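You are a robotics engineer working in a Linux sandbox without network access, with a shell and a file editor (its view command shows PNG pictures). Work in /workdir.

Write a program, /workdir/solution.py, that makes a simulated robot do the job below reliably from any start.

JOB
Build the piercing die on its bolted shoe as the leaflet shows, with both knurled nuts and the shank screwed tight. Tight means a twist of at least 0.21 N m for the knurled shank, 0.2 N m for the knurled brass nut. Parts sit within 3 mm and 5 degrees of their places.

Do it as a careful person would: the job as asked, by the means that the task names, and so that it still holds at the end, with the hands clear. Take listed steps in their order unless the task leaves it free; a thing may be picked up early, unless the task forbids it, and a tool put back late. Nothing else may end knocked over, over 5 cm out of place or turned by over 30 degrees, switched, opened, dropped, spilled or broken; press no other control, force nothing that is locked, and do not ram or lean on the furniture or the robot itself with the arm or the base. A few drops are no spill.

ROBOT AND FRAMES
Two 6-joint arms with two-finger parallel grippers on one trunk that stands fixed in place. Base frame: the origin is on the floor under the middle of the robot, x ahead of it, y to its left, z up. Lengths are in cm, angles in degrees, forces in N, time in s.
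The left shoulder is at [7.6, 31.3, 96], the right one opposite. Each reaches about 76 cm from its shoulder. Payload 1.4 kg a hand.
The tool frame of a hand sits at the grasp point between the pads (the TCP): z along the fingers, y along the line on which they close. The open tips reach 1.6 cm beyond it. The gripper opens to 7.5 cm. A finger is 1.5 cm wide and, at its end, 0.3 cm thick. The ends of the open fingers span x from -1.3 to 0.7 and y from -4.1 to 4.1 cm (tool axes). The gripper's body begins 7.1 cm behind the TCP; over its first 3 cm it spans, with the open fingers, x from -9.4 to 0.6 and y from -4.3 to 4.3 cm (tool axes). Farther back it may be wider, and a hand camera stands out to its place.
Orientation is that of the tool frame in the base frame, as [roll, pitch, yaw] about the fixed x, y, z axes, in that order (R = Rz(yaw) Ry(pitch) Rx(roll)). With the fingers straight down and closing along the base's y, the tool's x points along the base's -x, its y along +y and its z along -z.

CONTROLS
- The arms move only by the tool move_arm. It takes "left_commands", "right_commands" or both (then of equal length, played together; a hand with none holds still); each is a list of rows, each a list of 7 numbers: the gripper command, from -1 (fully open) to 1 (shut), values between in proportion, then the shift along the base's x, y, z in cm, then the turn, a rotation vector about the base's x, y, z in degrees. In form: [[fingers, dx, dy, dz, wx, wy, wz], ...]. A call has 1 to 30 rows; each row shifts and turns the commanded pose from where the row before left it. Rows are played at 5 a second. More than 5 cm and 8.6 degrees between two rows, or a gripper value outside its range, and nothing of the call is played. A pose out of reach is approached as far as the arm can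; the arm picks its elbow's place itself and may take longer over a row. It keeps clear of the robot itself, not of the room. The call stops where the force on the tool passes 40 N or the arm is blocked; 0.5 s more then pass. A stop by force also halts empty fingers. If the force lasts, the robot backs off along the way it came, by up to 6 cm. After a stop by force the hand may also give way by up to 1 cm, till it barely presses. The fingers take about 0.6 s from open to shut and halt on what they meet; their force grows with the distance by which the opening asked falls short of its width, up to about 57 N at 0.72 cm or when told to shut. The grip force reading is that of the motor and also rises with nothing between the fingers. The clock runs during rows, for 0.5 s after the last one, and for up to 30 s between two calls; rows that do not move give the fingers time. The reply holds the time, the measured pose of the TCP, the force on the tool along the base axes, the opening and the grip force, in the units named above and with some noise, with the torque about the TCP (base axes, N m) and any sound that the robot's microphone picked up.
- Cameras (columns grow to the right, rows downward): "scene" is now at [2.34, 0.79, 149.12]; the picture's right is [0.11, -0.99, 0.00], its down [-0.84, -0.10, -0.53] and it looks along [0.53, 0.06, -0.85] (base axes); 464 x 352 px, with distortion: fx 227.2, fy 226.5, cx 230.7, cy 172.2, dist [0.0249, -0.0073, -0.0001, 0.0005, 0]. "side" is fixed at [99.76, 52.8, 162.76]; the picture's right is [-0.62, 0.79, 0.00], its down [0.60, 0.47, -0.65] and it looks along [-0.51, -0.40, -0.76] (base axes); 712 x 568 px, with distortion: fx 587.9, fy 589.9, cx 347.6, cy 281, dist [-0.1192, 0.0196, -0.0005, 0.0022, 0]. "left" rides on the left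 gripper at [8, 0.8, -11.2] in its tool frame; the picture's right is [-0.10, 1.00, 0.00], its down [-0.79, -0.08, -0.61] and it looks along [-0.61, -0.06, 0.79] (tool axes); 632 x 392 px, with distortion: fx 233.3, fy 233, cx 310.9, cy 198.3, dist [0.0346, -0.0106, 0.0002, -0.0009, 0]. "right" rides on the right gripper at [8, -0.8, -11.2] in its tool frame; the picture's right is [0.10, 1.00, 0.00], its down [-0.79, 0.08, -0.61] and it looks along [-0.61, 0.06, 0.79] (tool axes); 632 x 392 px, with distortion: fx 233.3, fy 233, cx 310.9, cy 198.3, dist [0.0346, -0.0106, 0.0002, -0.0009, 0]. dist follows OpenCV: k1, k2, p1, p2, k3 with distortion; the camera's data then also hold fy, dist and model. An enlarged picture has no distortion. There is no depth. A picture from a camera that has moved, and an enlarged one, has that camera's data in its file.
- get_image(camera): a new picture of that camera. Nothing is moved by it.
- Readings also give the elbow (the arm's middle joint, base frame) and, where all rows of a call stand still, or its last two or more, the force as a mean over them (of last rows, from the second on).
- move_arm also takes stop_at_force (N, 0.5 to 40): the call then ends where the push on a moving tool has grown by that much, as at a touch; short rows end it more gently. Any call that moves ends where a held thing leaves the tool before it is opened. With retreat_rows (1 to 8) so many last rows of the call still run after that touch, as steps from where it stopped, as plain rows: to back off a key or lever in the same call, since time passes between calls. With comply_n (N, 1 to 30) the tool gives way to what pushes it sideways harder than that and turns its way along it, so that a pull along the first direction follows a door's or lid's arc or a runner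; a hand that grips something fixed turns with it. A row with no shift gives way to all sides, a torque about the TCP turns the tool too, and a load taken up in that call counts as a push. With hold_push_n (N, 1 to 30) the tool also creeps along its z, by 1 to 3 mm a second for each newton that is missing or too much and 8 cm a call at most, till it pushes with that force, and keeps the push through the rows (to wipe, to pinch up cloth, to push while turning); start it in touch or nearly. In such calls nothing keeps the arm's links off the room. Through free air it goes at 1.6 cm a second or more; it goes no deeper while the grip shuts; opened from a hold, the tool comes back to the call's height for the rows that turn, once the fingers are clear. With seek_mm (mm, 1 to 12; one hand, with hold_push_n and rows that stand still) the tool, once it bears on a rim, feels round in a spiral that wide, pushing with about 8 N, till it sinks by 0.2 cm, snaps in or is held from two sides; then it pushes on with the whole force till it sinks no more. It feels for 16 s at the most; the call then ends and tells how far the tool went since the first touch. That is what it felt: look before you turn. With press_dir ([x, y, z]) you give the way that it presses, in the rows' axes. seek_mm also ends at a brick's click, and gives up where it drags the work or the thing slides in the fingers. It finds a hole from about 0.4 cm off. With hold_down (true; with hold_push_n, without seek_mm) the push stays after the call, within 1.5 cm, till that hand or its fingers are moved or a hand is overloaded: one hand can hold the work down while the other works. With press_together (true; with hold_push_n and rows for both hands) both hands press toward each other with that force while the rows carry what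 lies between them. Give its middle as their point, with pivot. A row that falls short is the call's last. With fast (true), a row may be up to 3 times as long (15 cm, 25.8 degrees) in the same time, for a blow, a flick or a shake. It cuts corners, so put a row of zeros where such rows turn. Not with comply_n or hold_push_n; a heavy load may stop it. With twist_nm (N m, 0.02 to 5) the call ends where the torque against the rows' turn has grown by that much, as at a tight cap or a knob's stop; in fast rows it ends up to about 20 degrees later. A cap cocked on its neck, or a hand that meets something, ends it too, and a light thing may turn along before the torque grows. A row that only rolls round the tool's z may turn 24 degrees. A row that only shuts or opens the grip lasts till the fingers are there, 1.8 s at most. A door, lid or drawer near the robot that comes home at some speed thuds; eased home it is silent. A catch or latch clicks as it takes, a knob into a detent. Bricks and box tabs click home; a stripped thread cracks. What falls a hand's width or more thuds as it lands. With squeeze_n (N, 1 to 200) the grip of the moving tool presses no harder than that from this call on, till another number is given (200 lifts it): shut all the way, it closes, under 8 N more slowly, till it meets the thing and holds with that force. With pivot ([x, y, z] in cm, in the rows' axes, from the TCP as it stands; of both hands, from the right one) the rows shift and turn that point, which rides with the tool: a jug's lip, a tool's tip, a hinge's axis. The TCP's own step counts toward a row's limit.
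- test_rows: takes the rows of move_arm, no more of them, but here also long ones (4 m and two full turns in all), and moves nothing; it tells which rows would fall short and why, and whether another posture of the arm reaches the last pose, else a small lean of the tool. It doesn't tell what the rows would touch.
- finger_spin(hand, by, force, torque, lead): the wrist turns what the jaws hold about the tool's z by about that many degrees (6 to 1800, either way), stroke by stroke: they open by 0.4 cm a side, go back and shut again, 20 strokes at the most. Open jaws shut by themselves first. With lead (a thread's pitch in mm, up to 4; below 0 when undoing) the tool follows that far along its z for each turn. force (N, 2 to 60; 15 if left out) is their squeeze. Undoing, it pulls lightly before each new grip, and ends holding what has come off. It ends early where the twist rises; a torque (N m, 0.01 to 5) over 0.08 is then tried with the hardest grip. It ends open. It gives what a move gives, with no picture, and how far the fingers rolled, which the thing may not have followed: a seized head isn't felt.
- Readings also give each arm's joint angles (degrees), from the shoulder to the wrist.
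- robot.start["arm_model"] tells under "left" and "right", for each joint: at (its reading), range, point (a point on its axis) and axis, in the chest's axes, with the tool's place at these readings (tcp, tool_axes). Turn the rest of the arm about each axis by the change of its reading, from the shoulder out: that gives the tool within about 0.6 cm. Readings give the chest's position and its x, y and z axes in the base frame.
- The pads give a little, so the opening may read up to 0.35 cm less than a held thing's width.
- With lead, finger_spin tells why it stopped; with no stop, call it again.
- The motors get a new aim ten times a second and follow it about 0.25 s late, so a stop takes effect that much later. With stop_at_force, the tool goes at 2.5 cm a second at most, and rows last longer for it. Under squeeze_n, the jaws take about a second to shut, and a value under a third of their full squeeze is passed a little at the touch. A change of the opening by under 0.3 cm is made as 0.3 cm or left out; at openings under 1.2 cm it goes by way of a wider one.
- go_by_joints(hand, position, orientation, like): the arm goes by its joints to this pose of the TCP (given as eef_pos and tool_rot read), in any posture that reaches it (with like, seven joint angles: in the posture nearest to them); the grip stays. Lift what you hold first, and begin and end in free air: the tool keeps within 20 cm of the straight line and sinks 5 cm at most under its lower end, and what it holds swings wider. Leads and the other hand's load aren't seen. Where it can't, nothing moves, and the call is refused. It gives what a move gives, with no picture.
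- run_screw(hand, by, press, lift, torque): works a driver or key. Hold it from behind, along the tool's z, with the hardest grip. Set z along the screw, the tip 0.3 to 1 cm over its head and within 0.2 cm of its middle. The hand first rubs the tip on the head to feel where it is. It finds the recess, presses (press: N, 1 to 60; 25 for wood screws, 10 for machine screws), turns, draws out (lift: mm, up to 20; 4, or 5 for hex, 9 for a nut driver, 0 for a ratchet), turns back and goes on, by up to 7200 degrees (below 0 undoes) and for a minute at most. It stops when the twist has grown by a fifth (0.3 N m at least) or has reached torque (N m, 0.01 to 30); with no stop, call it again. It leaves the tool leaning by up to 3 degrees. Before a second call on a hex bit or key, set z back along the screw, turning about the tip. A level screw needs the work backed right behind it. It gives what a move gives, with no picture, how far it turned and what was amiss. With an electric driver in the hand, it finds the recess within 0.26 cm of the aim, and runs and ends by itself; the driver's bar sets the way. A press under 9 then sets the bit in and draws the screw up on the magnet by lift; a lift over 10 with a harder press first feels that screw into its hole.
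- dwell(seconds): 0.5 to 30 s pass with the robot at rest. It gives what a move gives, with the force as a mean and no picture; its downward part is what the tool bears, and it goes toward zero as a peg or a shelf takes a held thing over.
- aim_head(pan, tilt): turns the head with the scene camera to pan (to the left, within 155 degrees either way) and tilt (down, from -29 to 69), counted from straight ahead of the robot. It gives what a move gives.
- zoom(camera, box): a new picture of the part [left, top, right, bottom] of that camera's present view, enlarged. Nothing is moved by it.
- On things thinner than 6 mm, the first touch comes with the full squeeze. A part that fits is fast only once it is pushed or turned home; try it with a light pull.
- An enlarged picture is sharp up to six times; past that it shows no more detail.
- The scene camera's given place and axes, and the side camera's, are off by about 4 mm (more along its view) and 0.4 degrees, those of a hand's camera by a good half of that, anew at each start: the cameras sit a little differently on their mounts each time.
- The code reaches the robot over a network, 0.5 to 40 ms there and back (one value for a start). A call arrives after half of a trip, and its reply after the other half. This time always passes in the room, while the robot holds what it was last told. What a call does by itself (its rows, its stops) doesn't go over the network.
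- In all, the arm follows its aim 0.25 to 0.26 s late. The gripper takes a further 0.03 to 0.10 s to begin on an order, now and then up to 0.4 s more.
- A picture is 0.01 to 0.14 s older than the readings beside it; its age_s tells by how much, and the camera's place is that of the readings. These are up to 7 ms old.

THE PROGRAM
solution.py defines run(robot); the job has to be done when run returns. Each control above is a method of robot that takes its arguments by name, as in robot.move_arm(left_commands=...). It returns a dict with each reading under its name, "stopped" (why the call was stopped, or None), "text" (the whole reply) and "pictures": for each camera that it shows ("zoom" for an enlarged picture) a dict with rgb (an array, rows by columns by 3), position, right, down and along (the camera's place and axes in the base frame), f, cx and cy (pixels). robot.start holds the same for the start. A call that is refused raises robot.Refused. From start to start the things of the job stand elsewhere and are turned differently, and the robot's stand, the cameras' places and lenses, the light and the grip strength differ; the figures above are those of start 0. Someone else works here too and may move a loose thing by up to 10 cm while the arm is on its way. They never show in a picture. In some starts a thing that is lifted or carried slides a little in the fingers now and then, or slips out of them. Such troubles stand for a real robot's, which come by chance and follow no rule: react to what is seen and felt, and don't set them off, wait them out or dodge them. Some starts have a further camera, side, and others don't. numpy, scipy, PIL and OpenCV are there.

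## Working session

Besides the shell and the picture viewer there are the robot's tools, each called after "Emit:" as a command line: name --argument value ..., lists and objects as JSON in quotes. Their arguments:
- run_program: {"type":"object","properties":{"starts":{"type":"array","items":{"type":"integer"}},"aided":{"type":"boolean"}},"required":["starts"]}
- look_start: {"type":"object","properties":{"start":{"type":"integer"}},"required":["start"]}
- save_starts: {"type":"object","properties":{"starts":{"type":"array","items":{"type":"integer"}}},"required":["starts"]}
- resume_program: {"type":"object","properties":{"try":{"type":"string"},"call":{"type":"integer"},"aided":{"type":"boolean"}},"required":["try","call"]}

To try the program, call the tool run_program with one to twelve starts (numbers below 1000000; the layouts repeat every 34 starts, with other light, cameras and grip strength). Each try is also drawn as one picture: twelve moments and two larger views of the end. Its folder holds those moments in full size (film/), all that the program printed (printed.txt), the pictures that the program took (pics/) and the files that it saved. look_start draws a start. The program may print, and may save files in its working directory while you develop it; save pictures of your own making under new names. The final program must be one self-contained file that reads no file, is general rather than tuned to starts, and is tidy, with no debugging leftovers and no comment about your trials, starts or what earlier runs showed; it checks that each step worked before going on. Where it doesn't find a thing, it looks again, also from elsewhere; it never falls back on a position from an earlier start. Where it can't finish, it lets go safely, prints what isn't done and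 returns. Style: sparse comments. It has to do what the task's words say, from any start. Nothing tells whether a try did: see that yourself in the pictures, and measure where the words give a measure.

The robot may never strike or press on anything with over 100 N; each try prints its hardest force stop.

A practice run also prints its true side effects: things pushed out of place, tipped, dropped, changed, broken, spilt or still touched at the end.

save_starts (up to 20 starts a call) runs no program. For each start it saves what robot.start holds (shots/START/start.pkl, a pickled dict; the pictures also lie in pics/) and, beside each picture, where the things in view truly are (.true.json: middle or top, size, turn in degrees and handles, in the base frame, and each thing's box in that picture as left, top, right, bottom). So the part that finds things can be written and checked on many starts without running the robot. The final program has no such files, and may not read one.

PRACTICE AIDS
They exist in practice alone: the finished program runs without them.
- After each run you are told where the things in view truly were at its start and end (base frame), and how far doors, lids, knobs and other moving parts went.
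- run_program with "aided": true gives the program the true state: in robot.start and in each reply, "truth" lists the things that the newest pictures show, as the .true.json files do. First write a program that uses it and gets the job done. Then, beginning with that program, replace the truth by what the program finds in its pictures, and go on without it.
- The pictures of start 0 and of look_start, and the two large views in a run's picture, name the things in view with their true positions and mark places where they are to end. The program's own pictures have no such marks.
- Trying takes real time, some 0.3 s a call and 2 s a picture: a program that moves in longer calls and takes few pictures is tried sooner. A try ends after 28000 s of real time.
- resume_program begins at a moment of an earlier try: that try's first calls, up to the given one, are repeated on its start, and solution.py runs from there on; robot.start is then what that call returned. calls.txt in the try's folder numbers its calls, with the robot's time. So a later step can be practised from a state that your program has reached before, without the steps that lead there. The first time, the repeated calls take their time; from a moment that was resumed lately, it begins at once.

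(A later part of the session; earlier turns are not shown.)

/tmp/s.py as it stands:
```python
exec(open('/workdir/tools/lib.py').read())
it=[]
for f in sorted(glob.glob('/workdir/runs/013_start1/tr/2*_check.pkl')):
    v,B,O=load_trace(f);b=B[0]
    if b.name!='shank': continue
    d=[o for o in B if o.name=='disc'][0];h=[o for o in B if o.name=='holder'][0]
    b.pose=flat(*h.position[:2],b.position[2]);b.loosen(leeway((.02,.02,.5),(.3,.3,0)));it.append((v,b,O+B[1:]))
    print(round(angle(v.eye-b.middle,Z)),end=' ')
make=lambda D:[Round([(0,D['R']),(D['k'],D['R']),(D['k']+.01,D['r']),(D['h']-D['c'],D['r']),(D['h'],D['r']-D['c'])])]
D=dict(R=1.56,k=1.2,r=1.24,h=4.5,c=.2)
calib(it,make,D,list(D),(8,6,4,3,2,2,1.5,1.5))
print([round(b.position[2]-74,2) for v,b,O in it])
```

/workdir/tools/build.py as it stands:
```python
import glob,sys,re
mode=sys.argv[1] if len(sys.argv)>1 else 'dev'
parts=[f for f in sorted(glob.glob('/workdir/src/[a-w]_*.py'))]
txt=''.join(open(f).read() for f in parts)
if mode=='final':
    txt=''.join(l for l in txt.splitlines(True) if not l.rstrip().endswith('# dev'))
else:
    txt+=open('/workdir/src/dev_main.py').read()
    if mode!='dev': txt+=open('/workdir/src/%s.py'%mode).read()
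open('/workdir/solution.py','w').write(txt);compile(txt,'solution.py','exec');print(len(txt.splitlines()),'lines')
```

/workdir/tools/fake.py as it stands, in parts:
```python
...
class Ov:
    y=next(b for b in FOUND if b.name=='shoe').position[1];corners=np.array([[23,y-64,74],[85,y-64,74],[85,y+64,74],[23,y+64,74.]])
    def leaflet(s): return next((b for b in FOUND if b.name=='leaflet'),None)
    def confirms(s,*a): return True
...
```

```bash
cd /workdir; sed -n 36,48p tools/fake.py | cut -c1-260; sed -i "s/return next((b for b in FOUND if b.name=='leaflet'),None)/return [b for b in FOUND if b.name=='leaflet']/" tools/fake.py; sed -i 's/^def find(\([^)]*\)):/def find(\1,*more):/' tools/fake.py; python3 tools/fake.py 3 | tail -1; tail -2 /tmp/fake_start3/log.txt | cut -c1-200; python3 tools/build.py x_far
```

```text
FOUND=[Body(G['SH'][n],T) for n,T in pickle.load(open(os.environ.get('SCENE') or '/workdir/shots/%d/found.pkl'%S,'rb'))]
class Ov:
    y=next(b for b in FOUND if b.name=='shoe').position[1];corners=np.array([[23,y-64,74],[85,y-64,74],[85,y+64,74],[23,y+64,74.]])
    def leaflet(s): return next((b for b in FOUND if b.name=='leaflet'),None)
    def confirms(s,*a): return True
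def find(ov,known,wanted,upset=False,ghosts=()):
    got=[];wanted=list(wanted)
    for b in FOUND:
        if b.shape in wanted and b not in known: got.append(b);wanted.remove(b.shape)
    return got
G.update(lock_on=lock,refine=lambda views,bodies,others=(),reaches=0,hand=None:lock(views,bodies,others,hand),agreement=lambda *a:.9,trace=lambda *a:0,checkpoint=lambda j:0,
         take_overview=lambda *a:Ov(),find_parts=find)
_init=Job.__init__
3 t 8 pics 2 calls 4
Stopped: find() takes from 3 to 5 positional arguments but 6 were given
Not done: block, button, button, pin, spacer, spacer, stripper, nut, nut, pillar, pillar, spring, spring, bush, bush, holder, punch, punch, disc, shank, centring of the holder
2556 lines
```

```bash
cd /workdir; sed -i 's/^def find(ov,known,wanted,upset=False,ghosts=()):/def find(ov,known,wanted,upset=False,ghosts=(),least=0):/' tools/fake.py; python3 tools/build.py x_try; python3 tools/fake.py 3 | tail -1; tail -1 /tmp/fake_start3/log.txt | cut -c1-200; python3 tools/build.py x_far
```

```text
2538 lines
3 t 919 pics 223 calls 654
The die is built, with both nuts and the shank tight.
2556 lines
```

Emit:
run_program --starts '[95,27,29,97]'

```text
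start 95: the program ran to its end; ended at 669 s after 580 calls; force stops 0; side effects: none; picture: runs/031_start95/film.png
truly, at the start (base frame, cm): black die block middle [40.2, -4.3, 74.8], turned 14.0 degrees; yellow stripper plate middle [44.4, 8.3, 74.4], turned -124.0 degrees; short locating pin middle [47.1, 31.6, 75.0], turned 21.0 degrees; red punch holder middle [35.7, -26.9, 76.2], turned -86.0 degrees; black backing disc middle [44.3, -51.6, 74.4], turned 47.0 degrees; guide pillar middle [54.5, 38.6, 80.0], turned -66.0 degrees; steel die button middle [44.1, 37.3, 74.8], turned 26.0 degrees; green spacer middle [75.6, 45.6, 74.5], turned 95.0 degrees; blue die spring middle [65.4, -39.6, 76.6], turned 38.0 degrees; brass guide bush middle [58.3, -33.2, 75.2], turned 42.0 degrees; piercing punch middle [58.4, 29.9, 77.2], turned -66.0 degrees; guide pillar middle [56.6, 34.0, 80.0], turned -66.0 degrees; steel die button middle [40.8, 45.6, 74.8], turned -40.0 degrees; green spacer middle [37.0, 23.3, 74.5], turned 2.0 degrees; blue die spring middle [43.7, -12.2, 76.6], turned 51.0 degrees; brass guide bush middle [43.9, -33.6, 75.2], turned 34.0 degrees
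truly, at the end (base frame, cm): black die block middle [40.2, -4.3, 74.8], turned 14.0 degrees; yellow stripper plate middle [44.4, 8.3, 74.4], turned -124.0 degrees; short locating pin middle [47.1, 31.6, 75.0], turned 21.0 degrees; red punch holder middle [35.7, -26.9, 76.2], turned -86.0 degrees; black backing disc middle [44.3, -51.6, 74.4], turned 47.0 degrees; guide pillar middle [54.5, 38.6, 80.0], turned -66.0 degrees; steel die button middle [44.1, 37.3, 74.8], turned 26.0 degrees; green spacer middle [75.6, 45.6, 74.5], turned 95.0 degrees; blue die spring middle [63.3, -39.2, 76.6], turned 37.0 degrees; brass guide bush middle [58.3, -33.2, 75.2], turned 42.0 degrees; piercing punch middle [58.4, 29.9, 77.2], turned -66.0 degrees; guide pillar middle [56.6, 34.0, 80.0], turned -66.0 degrees; steel die button middle [40.8, 45.6, 74.8], turned -40.0 degrees; green spacer middle [37.0, 23.3, 74.5], turned 2.0 degrees; blue die spring middle [43.7, -12.2, 76.6], turned 51.0 degrees; brass guide bush middle [43.9, -33.6, 75.2], turned 34.0 degrees

start 27: the program ran to its end; ended at 439 s after 340 calls; force stops 0; side effects: none; picture: runs/031_start27/film.png
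truly, at the start (base frame, cm): black die block middle [40.2, -4.3, 74.8], turned 14.0 degrees; yellow stripper plate middle [44.4, 8.3, 74.4], turned -124.0 degrees; short locating pin middle [47.1, 31.6, 75.0], turned 21.0 degrees; red punch holder middle [35.7, -26.9, 76.2], turned -86.0 degrees; black backing disc middle [44.3, -51.6, 74.4], turned 47.0 degrees; guide pillar middle [54.5, 38.6, 80.0], turned -66.0 degrees; steel die button middle [44.1, 37.3, 74.8], turned 26.0 degrees; green spacer middle [75.6, 45.6, 74.5], turned 95.0 degrees; blue die spring middle [65.4, -39.6, 76.6], turned 38.0 degrees; brass guide bush middle [58.3, -33.2, 75.2], turned 42.0 degrees; piercing punch middle [58.4, 29.9, 77.2], turned -66.0 degrees; guide pillar middle [56.6, 34.0, 80.0], turned -66.0 degrees; steel die button middle [40.8, 45.6, 74.8], turned -40.0 degrees; green spacer middle [37.0, 23.3, 74.5], turned 2.0 degrees; blue die spring middle [43.7, -12.2, 76.6], turned 51.0 degrees; brass guide bush middle [43.9, -33.6, 75.2], turned 34.0 degrees
truly, at the end (base frame, cm): black die block middle [40.2, -4.3, 74.8], turned 14.0 degrees; yellow stripper plate middle [44.4, 8.3, 74.4], turned -124.0 degrees; short locating pin middle [47.1, 31.6, 75.0], turned 21.0 degrees; red punch holder middle [35.7, -26.9, 76.2], turned -86.0 degrees; black backing disc middle [44.3, -51.6, 74.4], turned 47.0 degrees; guide pillar middle [54.5, 38.6, 80.0], turned -66.0 degrees; steel die button middle [44.1, 37.3, 74.8], turned 26.0 degrees; green spacer middle [75.6, 45.6, 74.5], turned 95.0 degrees; blue die spring middle [65.0, -39.5, 76.6], turned 37.0 degrees; brass guide bush middle [58.3, -33.2, 75.2], turned 42.0 degrees; piercing punch middle [58.4, 29.9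, 77.2], turned -66.0 degrees; guide pillar middle [56.6, 34.0, 80.0], turned -66.0 degrees; steel die button middle [40.8, 45.6, 74.8], turned -40.0 degrees; green spacer middle [37.0, 23.3, 74.5], turned 2.0 degrees; blue die spring middle [43.7, -12.2, 76.6], turned 51.0 degrees; brass guide bush middle [43.9, -33.6, 75.2], turned 34.0 degrees

start 29: the program ran to its end; ended at 399 s after 311 calls; force stops 0; side effects: none; picture: runs/031_start29/film.png
truly, at the start (base frame, cm): black die block middle [31.4, 4.1, 74.8], turned -164.0 degrees; yellow stripper plate middle [28.9, 39.9, 74.4], turned 106.0 degrees; short locating pin middle [41.4, -3.4, 74.5], turned 43.0 degrees; red punch holder middle [32.8, -21.1, 76.2], turned 85.0 degrees; black backing disc middle [45.1, -8.8, 74.4], turned -145.0 degrees; guide pillar middle [52.5, 47.0, 80.0], turned -121.0 degrees; steel die button middle [54.4, 57.7, 74.8], turned -30.0 degrees; green spacer middle [57.5, 14.7, 74.5], turned -90.0 degrees; blue die spring middle [58.7, 3.7, 76.6], turned 113.0 degrees; brass guide bush middle [64.4, -12.8, 75.2], turned 3.0 degrees; piercing punch middle [47.6, 38.9, 77.2], turned -121.0 degrees; guide pillar middle [50.0, 42.8, 80.0], turned -121.0 degrees; steel die button middle [56.0, 22.7, 74.8], turned -6.0 degrees; green spacer middle [29.8, 17.5, 74.5], turned 168.0 degrees; blue die spring middle [41.9, -26.3, 76.6], turned -122.0 degrees; brass guide bush middle [54.0, -30.5, 75.2], turned -89.0 degrees
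truly, at the end (base frame, cm): black die block middle [44.9, 10.1, 77.2], turned 90.0 degrees; yellow stripper plate middle [28.9, 39.9, 74.4], turned 106.0 degrees; short locating pin middle [44.9, 10.0, 77.9], turned -118.0 degrees; red punch holder middle [32.8, -21.1, 76.2], turned 85.0 degrees; black backing disc middle [45.1, -8.8, 74.4], turned -145.0 degrees; guide pillar middle [52.5, 47.0, 80.0], turned -121.0 degrees; steel die button middle [44.9, 11.7, 77.2], turned 29.0 degrees; green spacer middle [57.5, 14.7, 74.5], turned -90.0 degrees; blue die spring middle [58.7, 3.7, 76.6], turned 113.0 degrees; brass guide bush middle [64.4, -12.8, 75.2], turned 3.0 degrees; piercing punch middle [47.6, 38.9, 77.2], turned -121.0 degrees; guide pillar middle [50.0, 42.8, 80.0], turned -121.0 degrees; steel die button middle [44.9, 8.4, 77.2], turned -40.0 degrees; green spacer middle [29.8, 17.5, 74.5], turned 168.0 degrees; blue die spring middle [41.9, -26.3, 76.6], turned -122.0 degrees; brass guide bush middle [54.0, -30.5, 75.2], turned -89.0 degrees

start 97: the program ran to its end; ended at 312 s after 217 calls; force stops 0; side effects: none; picture: runs/031_start97/film.png
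truly, at the start (base frame, cm): black die block middle [31.4, 4.1, 74.8], turned -164.0 degrees; yellow stripper plate middle [28.9, 39.9, 74.4], turned 106.0 degrees; short locating pin middle [41.4, -3.4, 74.5], turned 43.0 degrees; red punch holder middle [32.8, -21.1, 76.2], turned 85.0 degrees; black backing disc middle [45.1, -8.8, 74.4], turned -145.0 degrees; guide pillar middle [52.5, 47.1, 80.0], turned -121.0 degrees; steel die button middle [54.4, 57.7, 74.8], turned -30.0 degrees; green spacer middle [57.4, 14.7, 74.5], turned -90.0 degrees; blue die spring middle [58.7, 3.7, 76.6], turned 113.0 degrees; brass guide bush middle [64.4, -12.8, 75.2], turned 3.0 degrees; piercing punch middle [47.6, 38.9, 77.2], turned -121.0 degrees; guide pillar middle [49.9, 42.8, 80.0], turned -121.0 degrees; steel die button middle [56.0, 22.7, 74.8], turned -6.0 degrees; green spacer middle [29.8, 17.5, 74.5], turned 168.0 degrees; blue die spring middle [41.9, -26.3, 76.6], turned -122.0 degrees; brass guide bush middle [54.0, -30.5, 75.2], turned -89.0 degrees
truly, at the end (base frame, cm): black die block middle [44.9, 10.0, 77.2], turned 90.0 degrees; yellow stripper plate middle [28.9, 39.9, 74.4], turned 106.0 degrees; short locating pin middle [44.9, 10.0, 77.9], turned -70.0 degrees; red punch holder middle [32.8, -21.1, 76.2], turned 85.0 degrees; black backing disc middle [45.1, -8.8, 74.4], turned -145.0 degrees; guide pillar middle [52.5, 47.1, 80.0], turned -121.0 degrees; steel die button middle [44.9, 11.5, 77.2], turned -137.0 degrees; green spacer middle [57.4, 14.7, 74.5], turned -90.0 degrees; blue die spring middle [58.7, 3.7, 76.6], turned 113.0 degrees; brass guide bush middle [64.4, -12.8, 75.2], turned 3.0 degrees; piercing punch middle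 [47.6, 38.9, 77.2], turned -121.0 degrees; guide pillar middle [49.9, 42.8, 80.0], turned -121.0 degrees; steel die button middle [44.9, 8.4, 77.2], turned -27.0 degrees; green spacer middle [29.8, 17.5, 74.5], turned 168.0 degrees; blue die spring middle [41.9, -26.3, 76.6], turned -122.0 degrees; brass guide bush middle [54.0, -30.5, 75.2], turned -89.0 degrees
```

```bash
cd /workdir; for s in 95 27; do echo "=== $s"; grep -v "^ *[0-9]* *[0-9]* *move" runs/031_start$s/log.txt | grep -v "found \|assembly look\|mount\|leads:" | cut -c1-210; done
```

```text
=== 95
36 56 SHANK at [ 78.99 -36.83  75.46] [ 0.48 -0.87 -0.1 ] None
36 56 SHOVE shank right [ 78.95 -36.66  77.45] [ 73.97 -36.2   77.45] [ 0.9  -0.08 -0.44]
61 82 survey for ['shank']
61 82 SHANK at [ 78.59 -36.99  75.46] [ 0.49 -0.87 -0.1 ] None
61 82 SHOVE shank right [ 78.55 -36.82  77.45] [ 73.57 -36.35  77.45] [ 0.89 -0.08 -0.44]
85 112 survey for ['shank']
85 112 SHANK at [ 77.24 -37.85  75.46] [ 0.55 -0.83 -0.1 ] None
85 112 SHOVE shank right [ 78.23 -37.8   77.05] [ 73.26 -37.26  77.05] [ 0.86 -0.09 -0.5 ]
109 141 survey for ['shank']
109 141 SHANK at [ 75.72 -38.54  75.46] [ 0.58 -0.81 -0.1 ] None
111 153   look shank 0.80 body [ 0.05  0.2  -0.   -0.06 -0.05  0.2 ] hand [ 0.03 -0.04  0.16  0.52  0.31 -0.04]
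111 153 SHOVE shank right [ 74.38 -38.03  78.03] [ 69.41 -37.44  78.03] [ 0.79 -0.09 -0.6 ]
135 172 survey for ['shank']
135 172 SHANK at [ 75.76 -38.56  75.46] [ 0.58 -0.8  -0.1 ] None
137 184   look shank 0.81 body [ 0.04  0.1  -0.   -0.05 -0.04 -0.45] hand [ 0.   -0.02  0.07  0.36  0.24 -0.02]
137 184 SHOVE shank right [ 74.41 -38.14  78.04] [ 69.44 -37.55  78.04] [ 0.79 -0.09 -0.6 ]
161 203 survey for ['shank']
161 203 SHANK at [ 75.09 -39.09  75.46] [ 0.57 -0.82 -0.1 ] None
163 215   look shank 0.83 body [ 0.04  0.1  -0.   -0.04 -0.03  0.05] hand [-0.01 -0.04  0.11  0.26  0.15 -0.02]
163 215 SHOVE shank right [ 74.74 -38.79  77.97] [ 69.78 -38.16  77.97] [ 0.79 -0.1  -0.6 ]
187 234 survey for ['shank']
187 234 SHANK at [ 75.05 -39.09  75.46] [ 0.56 -0.82 -0.1 ] None
189 246   look shank 0.82 body [ 0.05  0.1  -0.   -0.03 -0.02  0.15] hand [-0.02 -0.04  0.13  0.19  0.1  -0.02]
189 246 SHOVE shank right [ 74.71 -38.79  77.98] [ 69.75 -38.15  77.98] [ 0.79 -0.1  -0.6 ]
213 264 survey for ['shank']
213 264 SHANK at [ 74.28 -39.5   75.46] [ 0.52 -0.85 -0.1 ] None
215 275   look shank 0.80 body [ 0.06  0.16 -0.   -0.03 -0.02  0.06] hand [-0.03 -0.08  0.06  0.13  0.08 -0.04]
215 275 SHOVE shank right [ 74.94 -39.26  77.48] [ 69.99 -38.59  77.48] [ 0.79 -0.11 -0.6 ]
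239 294 survey for ['shank']
239 294 SHANK at [ 72.26 -40.39  75.46] [ 0.62 -0.78 -0.1 ] None
241 306   look shank 0.73 body [0.07 0.01 0.   0.07 0.06 0.41] hand [-0.05 -0.02 -0.1  -0.47 -0.35 -0.  ]
241 306 SHOVE shank right [ 74.48 -40.58  79.07] [ 69.54 -39.81  79.07] [ 0.89 -0.14 -0.44]
266 324 survey for ['shank']
266 324 SHANK at [ 72.26 -40.4   75.46] [ 0.61 -0.78 -0.1 ] None
268 337   look shank 0.74 body [ 0.03  0.02 -0.    0.07  0.06  0.55] hand [-0.02 -0.02  0.03 -0.47 -0.38 -0.  ]
268 337 SHOVE shank right [ 74.44 -40.57  79.06] [ 69.5  -39.81  79.06] [ 0.89 -0.14 -0.44]
293 355 survey for ['shank']
Trying again: not fetched
293 355 TROUBLE 
312 365 survey for []
312 365 SHANK at [ 71.89 -40.55  75.46] [ 0.64 -0.76 -0.1 ] None
314 373   look shank 0.75 body [-0.04  0.12 -0.   -0.07 -0.06  0.21] hand [ 0.03 -0.04  0.08  0.4   0.34 -0.02]
314 373 SHOVE shank right [ 74.24 -40.67  79.06] [ 69.3  -39.9   79.06] [ 0.89 -0.14 -0.44]
339 391 survey for ['shank']
339 391 SHANK at [ 71.87 -40.54  75.46] [ 0.64 -0.76 -0.1 ] None
341 403   look shank 0.74 body [-0.01  0.25 -0.   -0.07 -0.06  0.5 ] hand [ 0.01 -0.11  0.01  0.38  0.36 -0.04]
341 403 SHOVE shank right [ 74.02 -40.48  79.06] [ 69.08 -39.72  79.06] [ 0.89 -0.14 -0.44]
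365 421 survey for ['shank']
365 421 SHANK at [ 71.87 -40.54  75.46] [ 0.64 -0.76 -0.1 ] None
367 434   look shank 0.75 body [-0.01  0.06 -0.   -0.06 -0.05 -0.12] hand [ 0.01 -0.02  0.09  0.36  0.3  -0.01]
367 434 SHOVE shank right [ 74.01 -40.68  79.06] [ 69.07 -39.91  79.06] [ 0.89 -0.14 -0.44]
392 452 survey for ['shank']
392 452 SHANK at [ 71.87 -40.54  75.46] [ 0.64 -0.76 -0.1 ] None
394 466   look shank 0.75 body [ 0.02  0.1  -0.   -0.06 -0.05  0.17] hand [-0.   -0.04  0.03  0.32  0.29 -0.01]
394 466 SHOVE shank right [ 73.79 -40.61  79.06] [ 68.85 -39.83  79.06] [ 0.89 -0.14 -0.44]
419 484 survey for ['shank']
419 484 SHANK at [ 71.83 -40.52  75.46] [ 0.64 -0.76 -0.1 ] None
421 496   look shank 0.73 body [ 0.01  0.14 -0.   -0.05 -0.04  0.2 ] hand [-0.   -0.06  0.    0.28  0.25 -0.02]
421 496 SHOVE shank right [ 73.75 -40.54  79.06] [ 68.81 -39.77  79.06] [ 0.89 -0.14 -0.44]
446 515 survey for ['shank']
446 515 SHANK at [ 71.84 -40.53  75.46] [ 0.64 -0.76 -0.1 ] None
448 528   look shank 0.78 body [-0.01  0.08 -0.   -0.05 -0.04  0.07] hand [ 0.01 -0.03  0.08  0.3   0.24 -0.01]
448 528 SHOVE shank right [ 73.48 -40.57  79.06] [ 68.54 -39.8   79.06] [ 0.89 -0.14 -0.44]
473 546 survey for ['shank']
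473 546 SHANK at [ 71.84 -40.53  75.46] [ 0.63 -0.77 -0.1 ] None
475 559   look shank 0.76 body [-0.01  0.11  0.   -0.05 -0.04  0.05] hand [ 0.01 -0.04 -0.03  0.28  0.26 -0.01]
475 559 SHOVE shank right [ 74.28 -40.66  78.04] [ 69.34 -39.89  78.04] [ 0.86 -0.13 -0.5 ]
499 576 survey for ['shank']
499 576 SHANK at [ 71.12 -41.01  75.46] [ 0.64 -0.76 -0.1 ] None
501 588   look shank 0.76 body [ 0.03  0.04 -0.   -0.04 -0.04  1.07] hand [-0.01 -0.01  0.06  0.23  0.21 -0.01]
501 588 SHOVE shank right [ 73.04 -41.16  79.06] [ 68.11 -40.34  79.06] [ 0.89 -0.15 -0.44]
526 607 survey for ['shank']
526 607 SHANK at [ 71.15 -41.    75.46] [ 0.65 -0.75 -0.1 ] None
528 620   look shank 0.77 body [ 0.02  0.11 -0.   -0.03 -0.03  0.66] hand [-0.01 -0.04  0.03  0.17  0.17 -0.02]
528 620 SHOVE shank right [ 72.82 -41.03  79.06] [ 67.88 -40.22  79.06] [ 0.89 -0.15 -0.44]
553 638 survey for ['shank']
553 638 SHANK at [ 71.13 -41.01  75.46] [ 0.64 -0.76 -0.1 ] None
555 651   look shank 0.75 body [ 0.02  0.1  -0.   -0.03 -0.03  0.95] hand [-0.01 -0.04  0.05  0.18  0.17 -0.02]
555 651 SHOVE shank right [ 72.55 -41.01  79.06] [ 67.62 -40.2   79.06] [ 0.89 -0.15 -0.44]
580 669 survey for ['shank']
Trying again: not fetched
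580 669 TROUBLE 
Traceback (most recent call last):
  File "solution.py", line 2543, in run
    job.persist(fetch)
    ~~~~~~~~~~~^^^^^^^
  File "solution.py", line 2413, in persist
    raise Trouble('the job has taken too long')
<run_path>.Trouble: the job has taken too long
=== 27
36 56 SHANK at [ 78.45 -36.93  75.46] [ 0.48 -0.87 -0.1 ] None
36 56 SHOVE shank right [ 78.41 -36.76  77.46] [ 73.43 -36.29  77.46] [ 0.89 -0.08 -0.44]
61 82 survey for ['shank']
61 82 SHANK at [ 78.06 -37.1   75.46] [ 0.51 -0.86 -0.1 ] None
61 82 SHOVE shank right [ 78.01 -36.93  77.46] [ 73.04 -36.45  77.46] [ 0.89 -0.09 -0.44]
85 112 survey for ['shank']
85 112 SHANK at [ 77.45 -37.55  75.46] [ 0.55 -0.83 -0.1 ] None
85 112 SHOVE shank right [ 77.94 -37.44  77.24] [ 72.97 -36.93  77.24] [ 0.86 -0.09 -0.5 ]
109 141 survey for ['shank']
109 141 SHANK at [ 75.95 -38.27  75.46] [ 0.61 -0.79 -0.1 ] None
111 155   look shank 0.75 body [ 0.1   0.1  -0.   -0.06 -0.05  0.36] hand [-0.    0.02  0.14  0.5   0.35 -0.02]
111 155 SHOVE shank right [ 77.28 -38.16  77.18] [ 72.32 -37.59  77.18] [ 0.86 -0.1  -0.5 ]
135 176 survey for ['shank']
135 176 SHANK at [ 73.97 -38.78  75.46] [ 0.62 -0.78 -0.1 ] None
137 188   look shank 0.76 body [ 0.08 -0.02 -0.   -0.04 -0.03  0.47] hand [-0.03  0.04  0.19  0.29  0.17 -0.  ]
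137 188 SHOVE shank right [ 75.38 -38.82  77.11] [ 70.42 -38.19  77.11] [ 0.79 -0.1  -0.6 ]
161 208 survey for ['shank']
161 208 SHANK at [ 72.12 -39.72  75.46] [ 0.64 -0.76 -0.1 ] None
163 222   look shank 0.70 body [ 0.05 -0.03  0.    0.02  0.02  0.67] hand [-0.04  0.   -0.1  -0.15 -0.09 -0.  ]
163 222 SHOVE shank right [ 73.82 -39.85  79.07] [ 68.87 -39.13  79.07] [ 0.89 -0.13 -0.44]
188 240 survey for ['shank']
188 240 SHANK at [ 72.16 -39.51  75.46] [ 0.63 -0.77 -0.1 ] None
190 253   look shank 0.72 body [ 0.04 -0.   -0.   -0.05 -0.04  0.33] hand [-0.01  0.02  0.08  0.34  0.27 -0.01]
190 253 SHOVE shank right [ 73.17 -39.51  77.7 ] [ 68.22 -38.81  77.7 ] [ 0.7  -0.1  -0.71]
214 273 survey for ['shank']
214 273 SHANK at [ 70.58 -40.41  75.46] [ 0.78 -0.62 -0.1 ] None
216 287   look shank 0.74 body [ 0.08  0.01 -0.    0.02  0.02 -0.03] hand [-0.05 -0.01  0.07 -0.11 -0.15 -0.  ]
Trying again: the shank is out of reach
216 287 TROUBLE 
236 295 survey for ['shank']
236 295 SHANK at [ 70.62 -40.44  75.46] [ 0.78 -0.62 -0.1 ] None
238 308   look shank 0.74 body [ 0.01 -0.03 -0.    0.02  0.02  0.37] hand [-0.01  0.01  0.03 -0.1  -0.15  0.  ]
Trying again: the shank is out of reach
238 308 TROUBLE 
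258 316 survey for ['shank']
260 334 SHANK at [ 80.87 -54.33  75.46] [ 0.32  0.94 -0.1 ] None
Trying again: the shank is out of reach
260 334 TROUBLE 
280 344 survey for ['shank']
284 368   look shank 0.09 body [ 0.42 -0.14  0.    0.    0.    1.22] hand [-0.23  0.07 -0.26  0.02  0.15 -0.02]
285 368   look shank 0.07 body [ 0.14  0.02  0.   -0.    0.    3.04] hand [-0.48 -0.06 -0.38  0.    0.17 -0.12]
285 368   look shank 0.09 body [-0.02 -0.04 -0.    0.   -0.   -0.29] hand [0.1  0.2  0.01 0.05 0.01 0.09]
285 368   look shank 0.08 body [ 0.02  0.04  0.   -0.   -0.    0.27] hand [-0.11 -0.15 -0.11 -0.04  0.07 -0.07]
285 368   look shank 0.08 body [ 0.01 -0.    0.    0.    0.   -0.19] hand [-0.04  0.01 -0.03 -0.    0.01  0.  ]
285 368   look shank 0.09 body [ 0.02 -0.01  0.   -0.   -0.    0.4 ] hand [-0.09  0.03 -0.13  0.04  0.1  -0.02]
285 368   look shank 0.07 body [ 0.01 -0.    0.    0.   -0.   -0.11] hand [-0.06  0.01 -0.05 -0.01  0.05 -0.  ]
285 368   look shank 0.08 body [ 0.01  0.04  0.    0.   -0.    0.4 ] hand [-0.05 -0.2  -0.03 -0.07  0.01 -0.05]
285 368   look shank 0.09 body [ 0.63 -0.26  0.32  0.22  0.11 -2.82] hand [-0.12  0.05 -0.08  0.01  0.07  0.  ]
287 373   look shank 0.72 body [ 0.02 -0.02  0.    0.02  0.03  0.52] hand [-0.01  0.01 -0.04 -0.12 -0.16 -0.  ]
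287 373 SHANK at [ 70.59 -40.43  75.46] [ 0.79 -0.61 -0.11] None
289 374   look shank 0.71 body [-0.01 -0.13 -0.    0.01  0.01 -0.3 ] hand [ 0.    0.04  0.01 -0.01 -0.03  0.01]
Trying again: the shank is out of reach
289 374 TROUBLE 
309 382 survey for ['shank']
311 398 SHANK at [ 81.97 -26.68  75.46] [ 0.09 -0.99 -0.1 ] None
Trying again: the shank is out of reach
311 398 TROUBLE 
331 410 survey for ['shank']
335 434   look shank 0.09 body [ 0.02  0.51 -0.    0.    0.   -2.98] hand [-0.03 -0.24  0.04 -0.09 -0.03 -0.03]
336 434   look shank 0.08 body [-0.01  0.34 -0.   -0.   -0.   -0.4 ] hand [ 0.04 -1.09  0.34 -0.19 -0.01 -0.16]
336 434   look shank 0.09 body [-0.    0.   -0.    0.    0.   -0.79] hand [ 0.01 -0.    0.01 -0.02 -0.01  0.03]
336 434   look shank 0.10 body [ 0.   -0.02  0.   -0.   -0.    0.03] hand [-0.01  0.08 -0.09  0.03  0.04  0.01]
336 434   look shank 0.09 body [-0.    0.01 -0.   -0.   -0.   -0.28] hand [ 0.   -0.04  0.03 -0.01 -0.    0.  ]
336 434   look shank 0.10 body [-0.    0.01  0.    0.    0.   -0.41] hand [ 0.01 -0.03 -0.05 -0.02 -0.    0.01]
336 434   look shank 0.10 body [ 0.01 -0.01 -0.   -0.   -0.   -0.14] hand [-0.03  0.04  0.    0.02  0.02  0.01]
336 434   look shank 0.09 body [ 0.07 -0.04  0.    0.    0.    0.95] hand [-0.31  0.18 -0.24  0.03  0.19 -0.02]
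336 434   look shank 0.09 body [-0.03  0.52  0.01  0.    0.24 -6.07] hand [-0.   -0.09 -0.01 -0.03 -0.01 -0.  ]
338 438   look shank 0.73 body [ 0.01  0.01 -0.    0.02  0.02  0.65] hand [-0.01 -0.01  0.02 -0.11 -0.15 -0.01]
338 438 SHANK at [ 70.6  -40.41  75.46] [ 0.79 -0.61 -0.11] None
340 439   look shank 0.73 body [ 0.01 -0.    0.    0.    0.    0.12] hand [-0.    0.   -0.02 -0.01 -0.01 -0.  ]
Trying again: the shank is out of reach
340 439 TROUBLE 
Traceback (most recent call last):
  File "solution.py", line 2543, in run
    job.persist(fetch)
    ~~~~~~~~~~~^^^^^^^
  File "solution.py", line 2413, in persist
    raise Trouble('the job has taken too long')
<run_path>.Trouble: the job has taken too long
```

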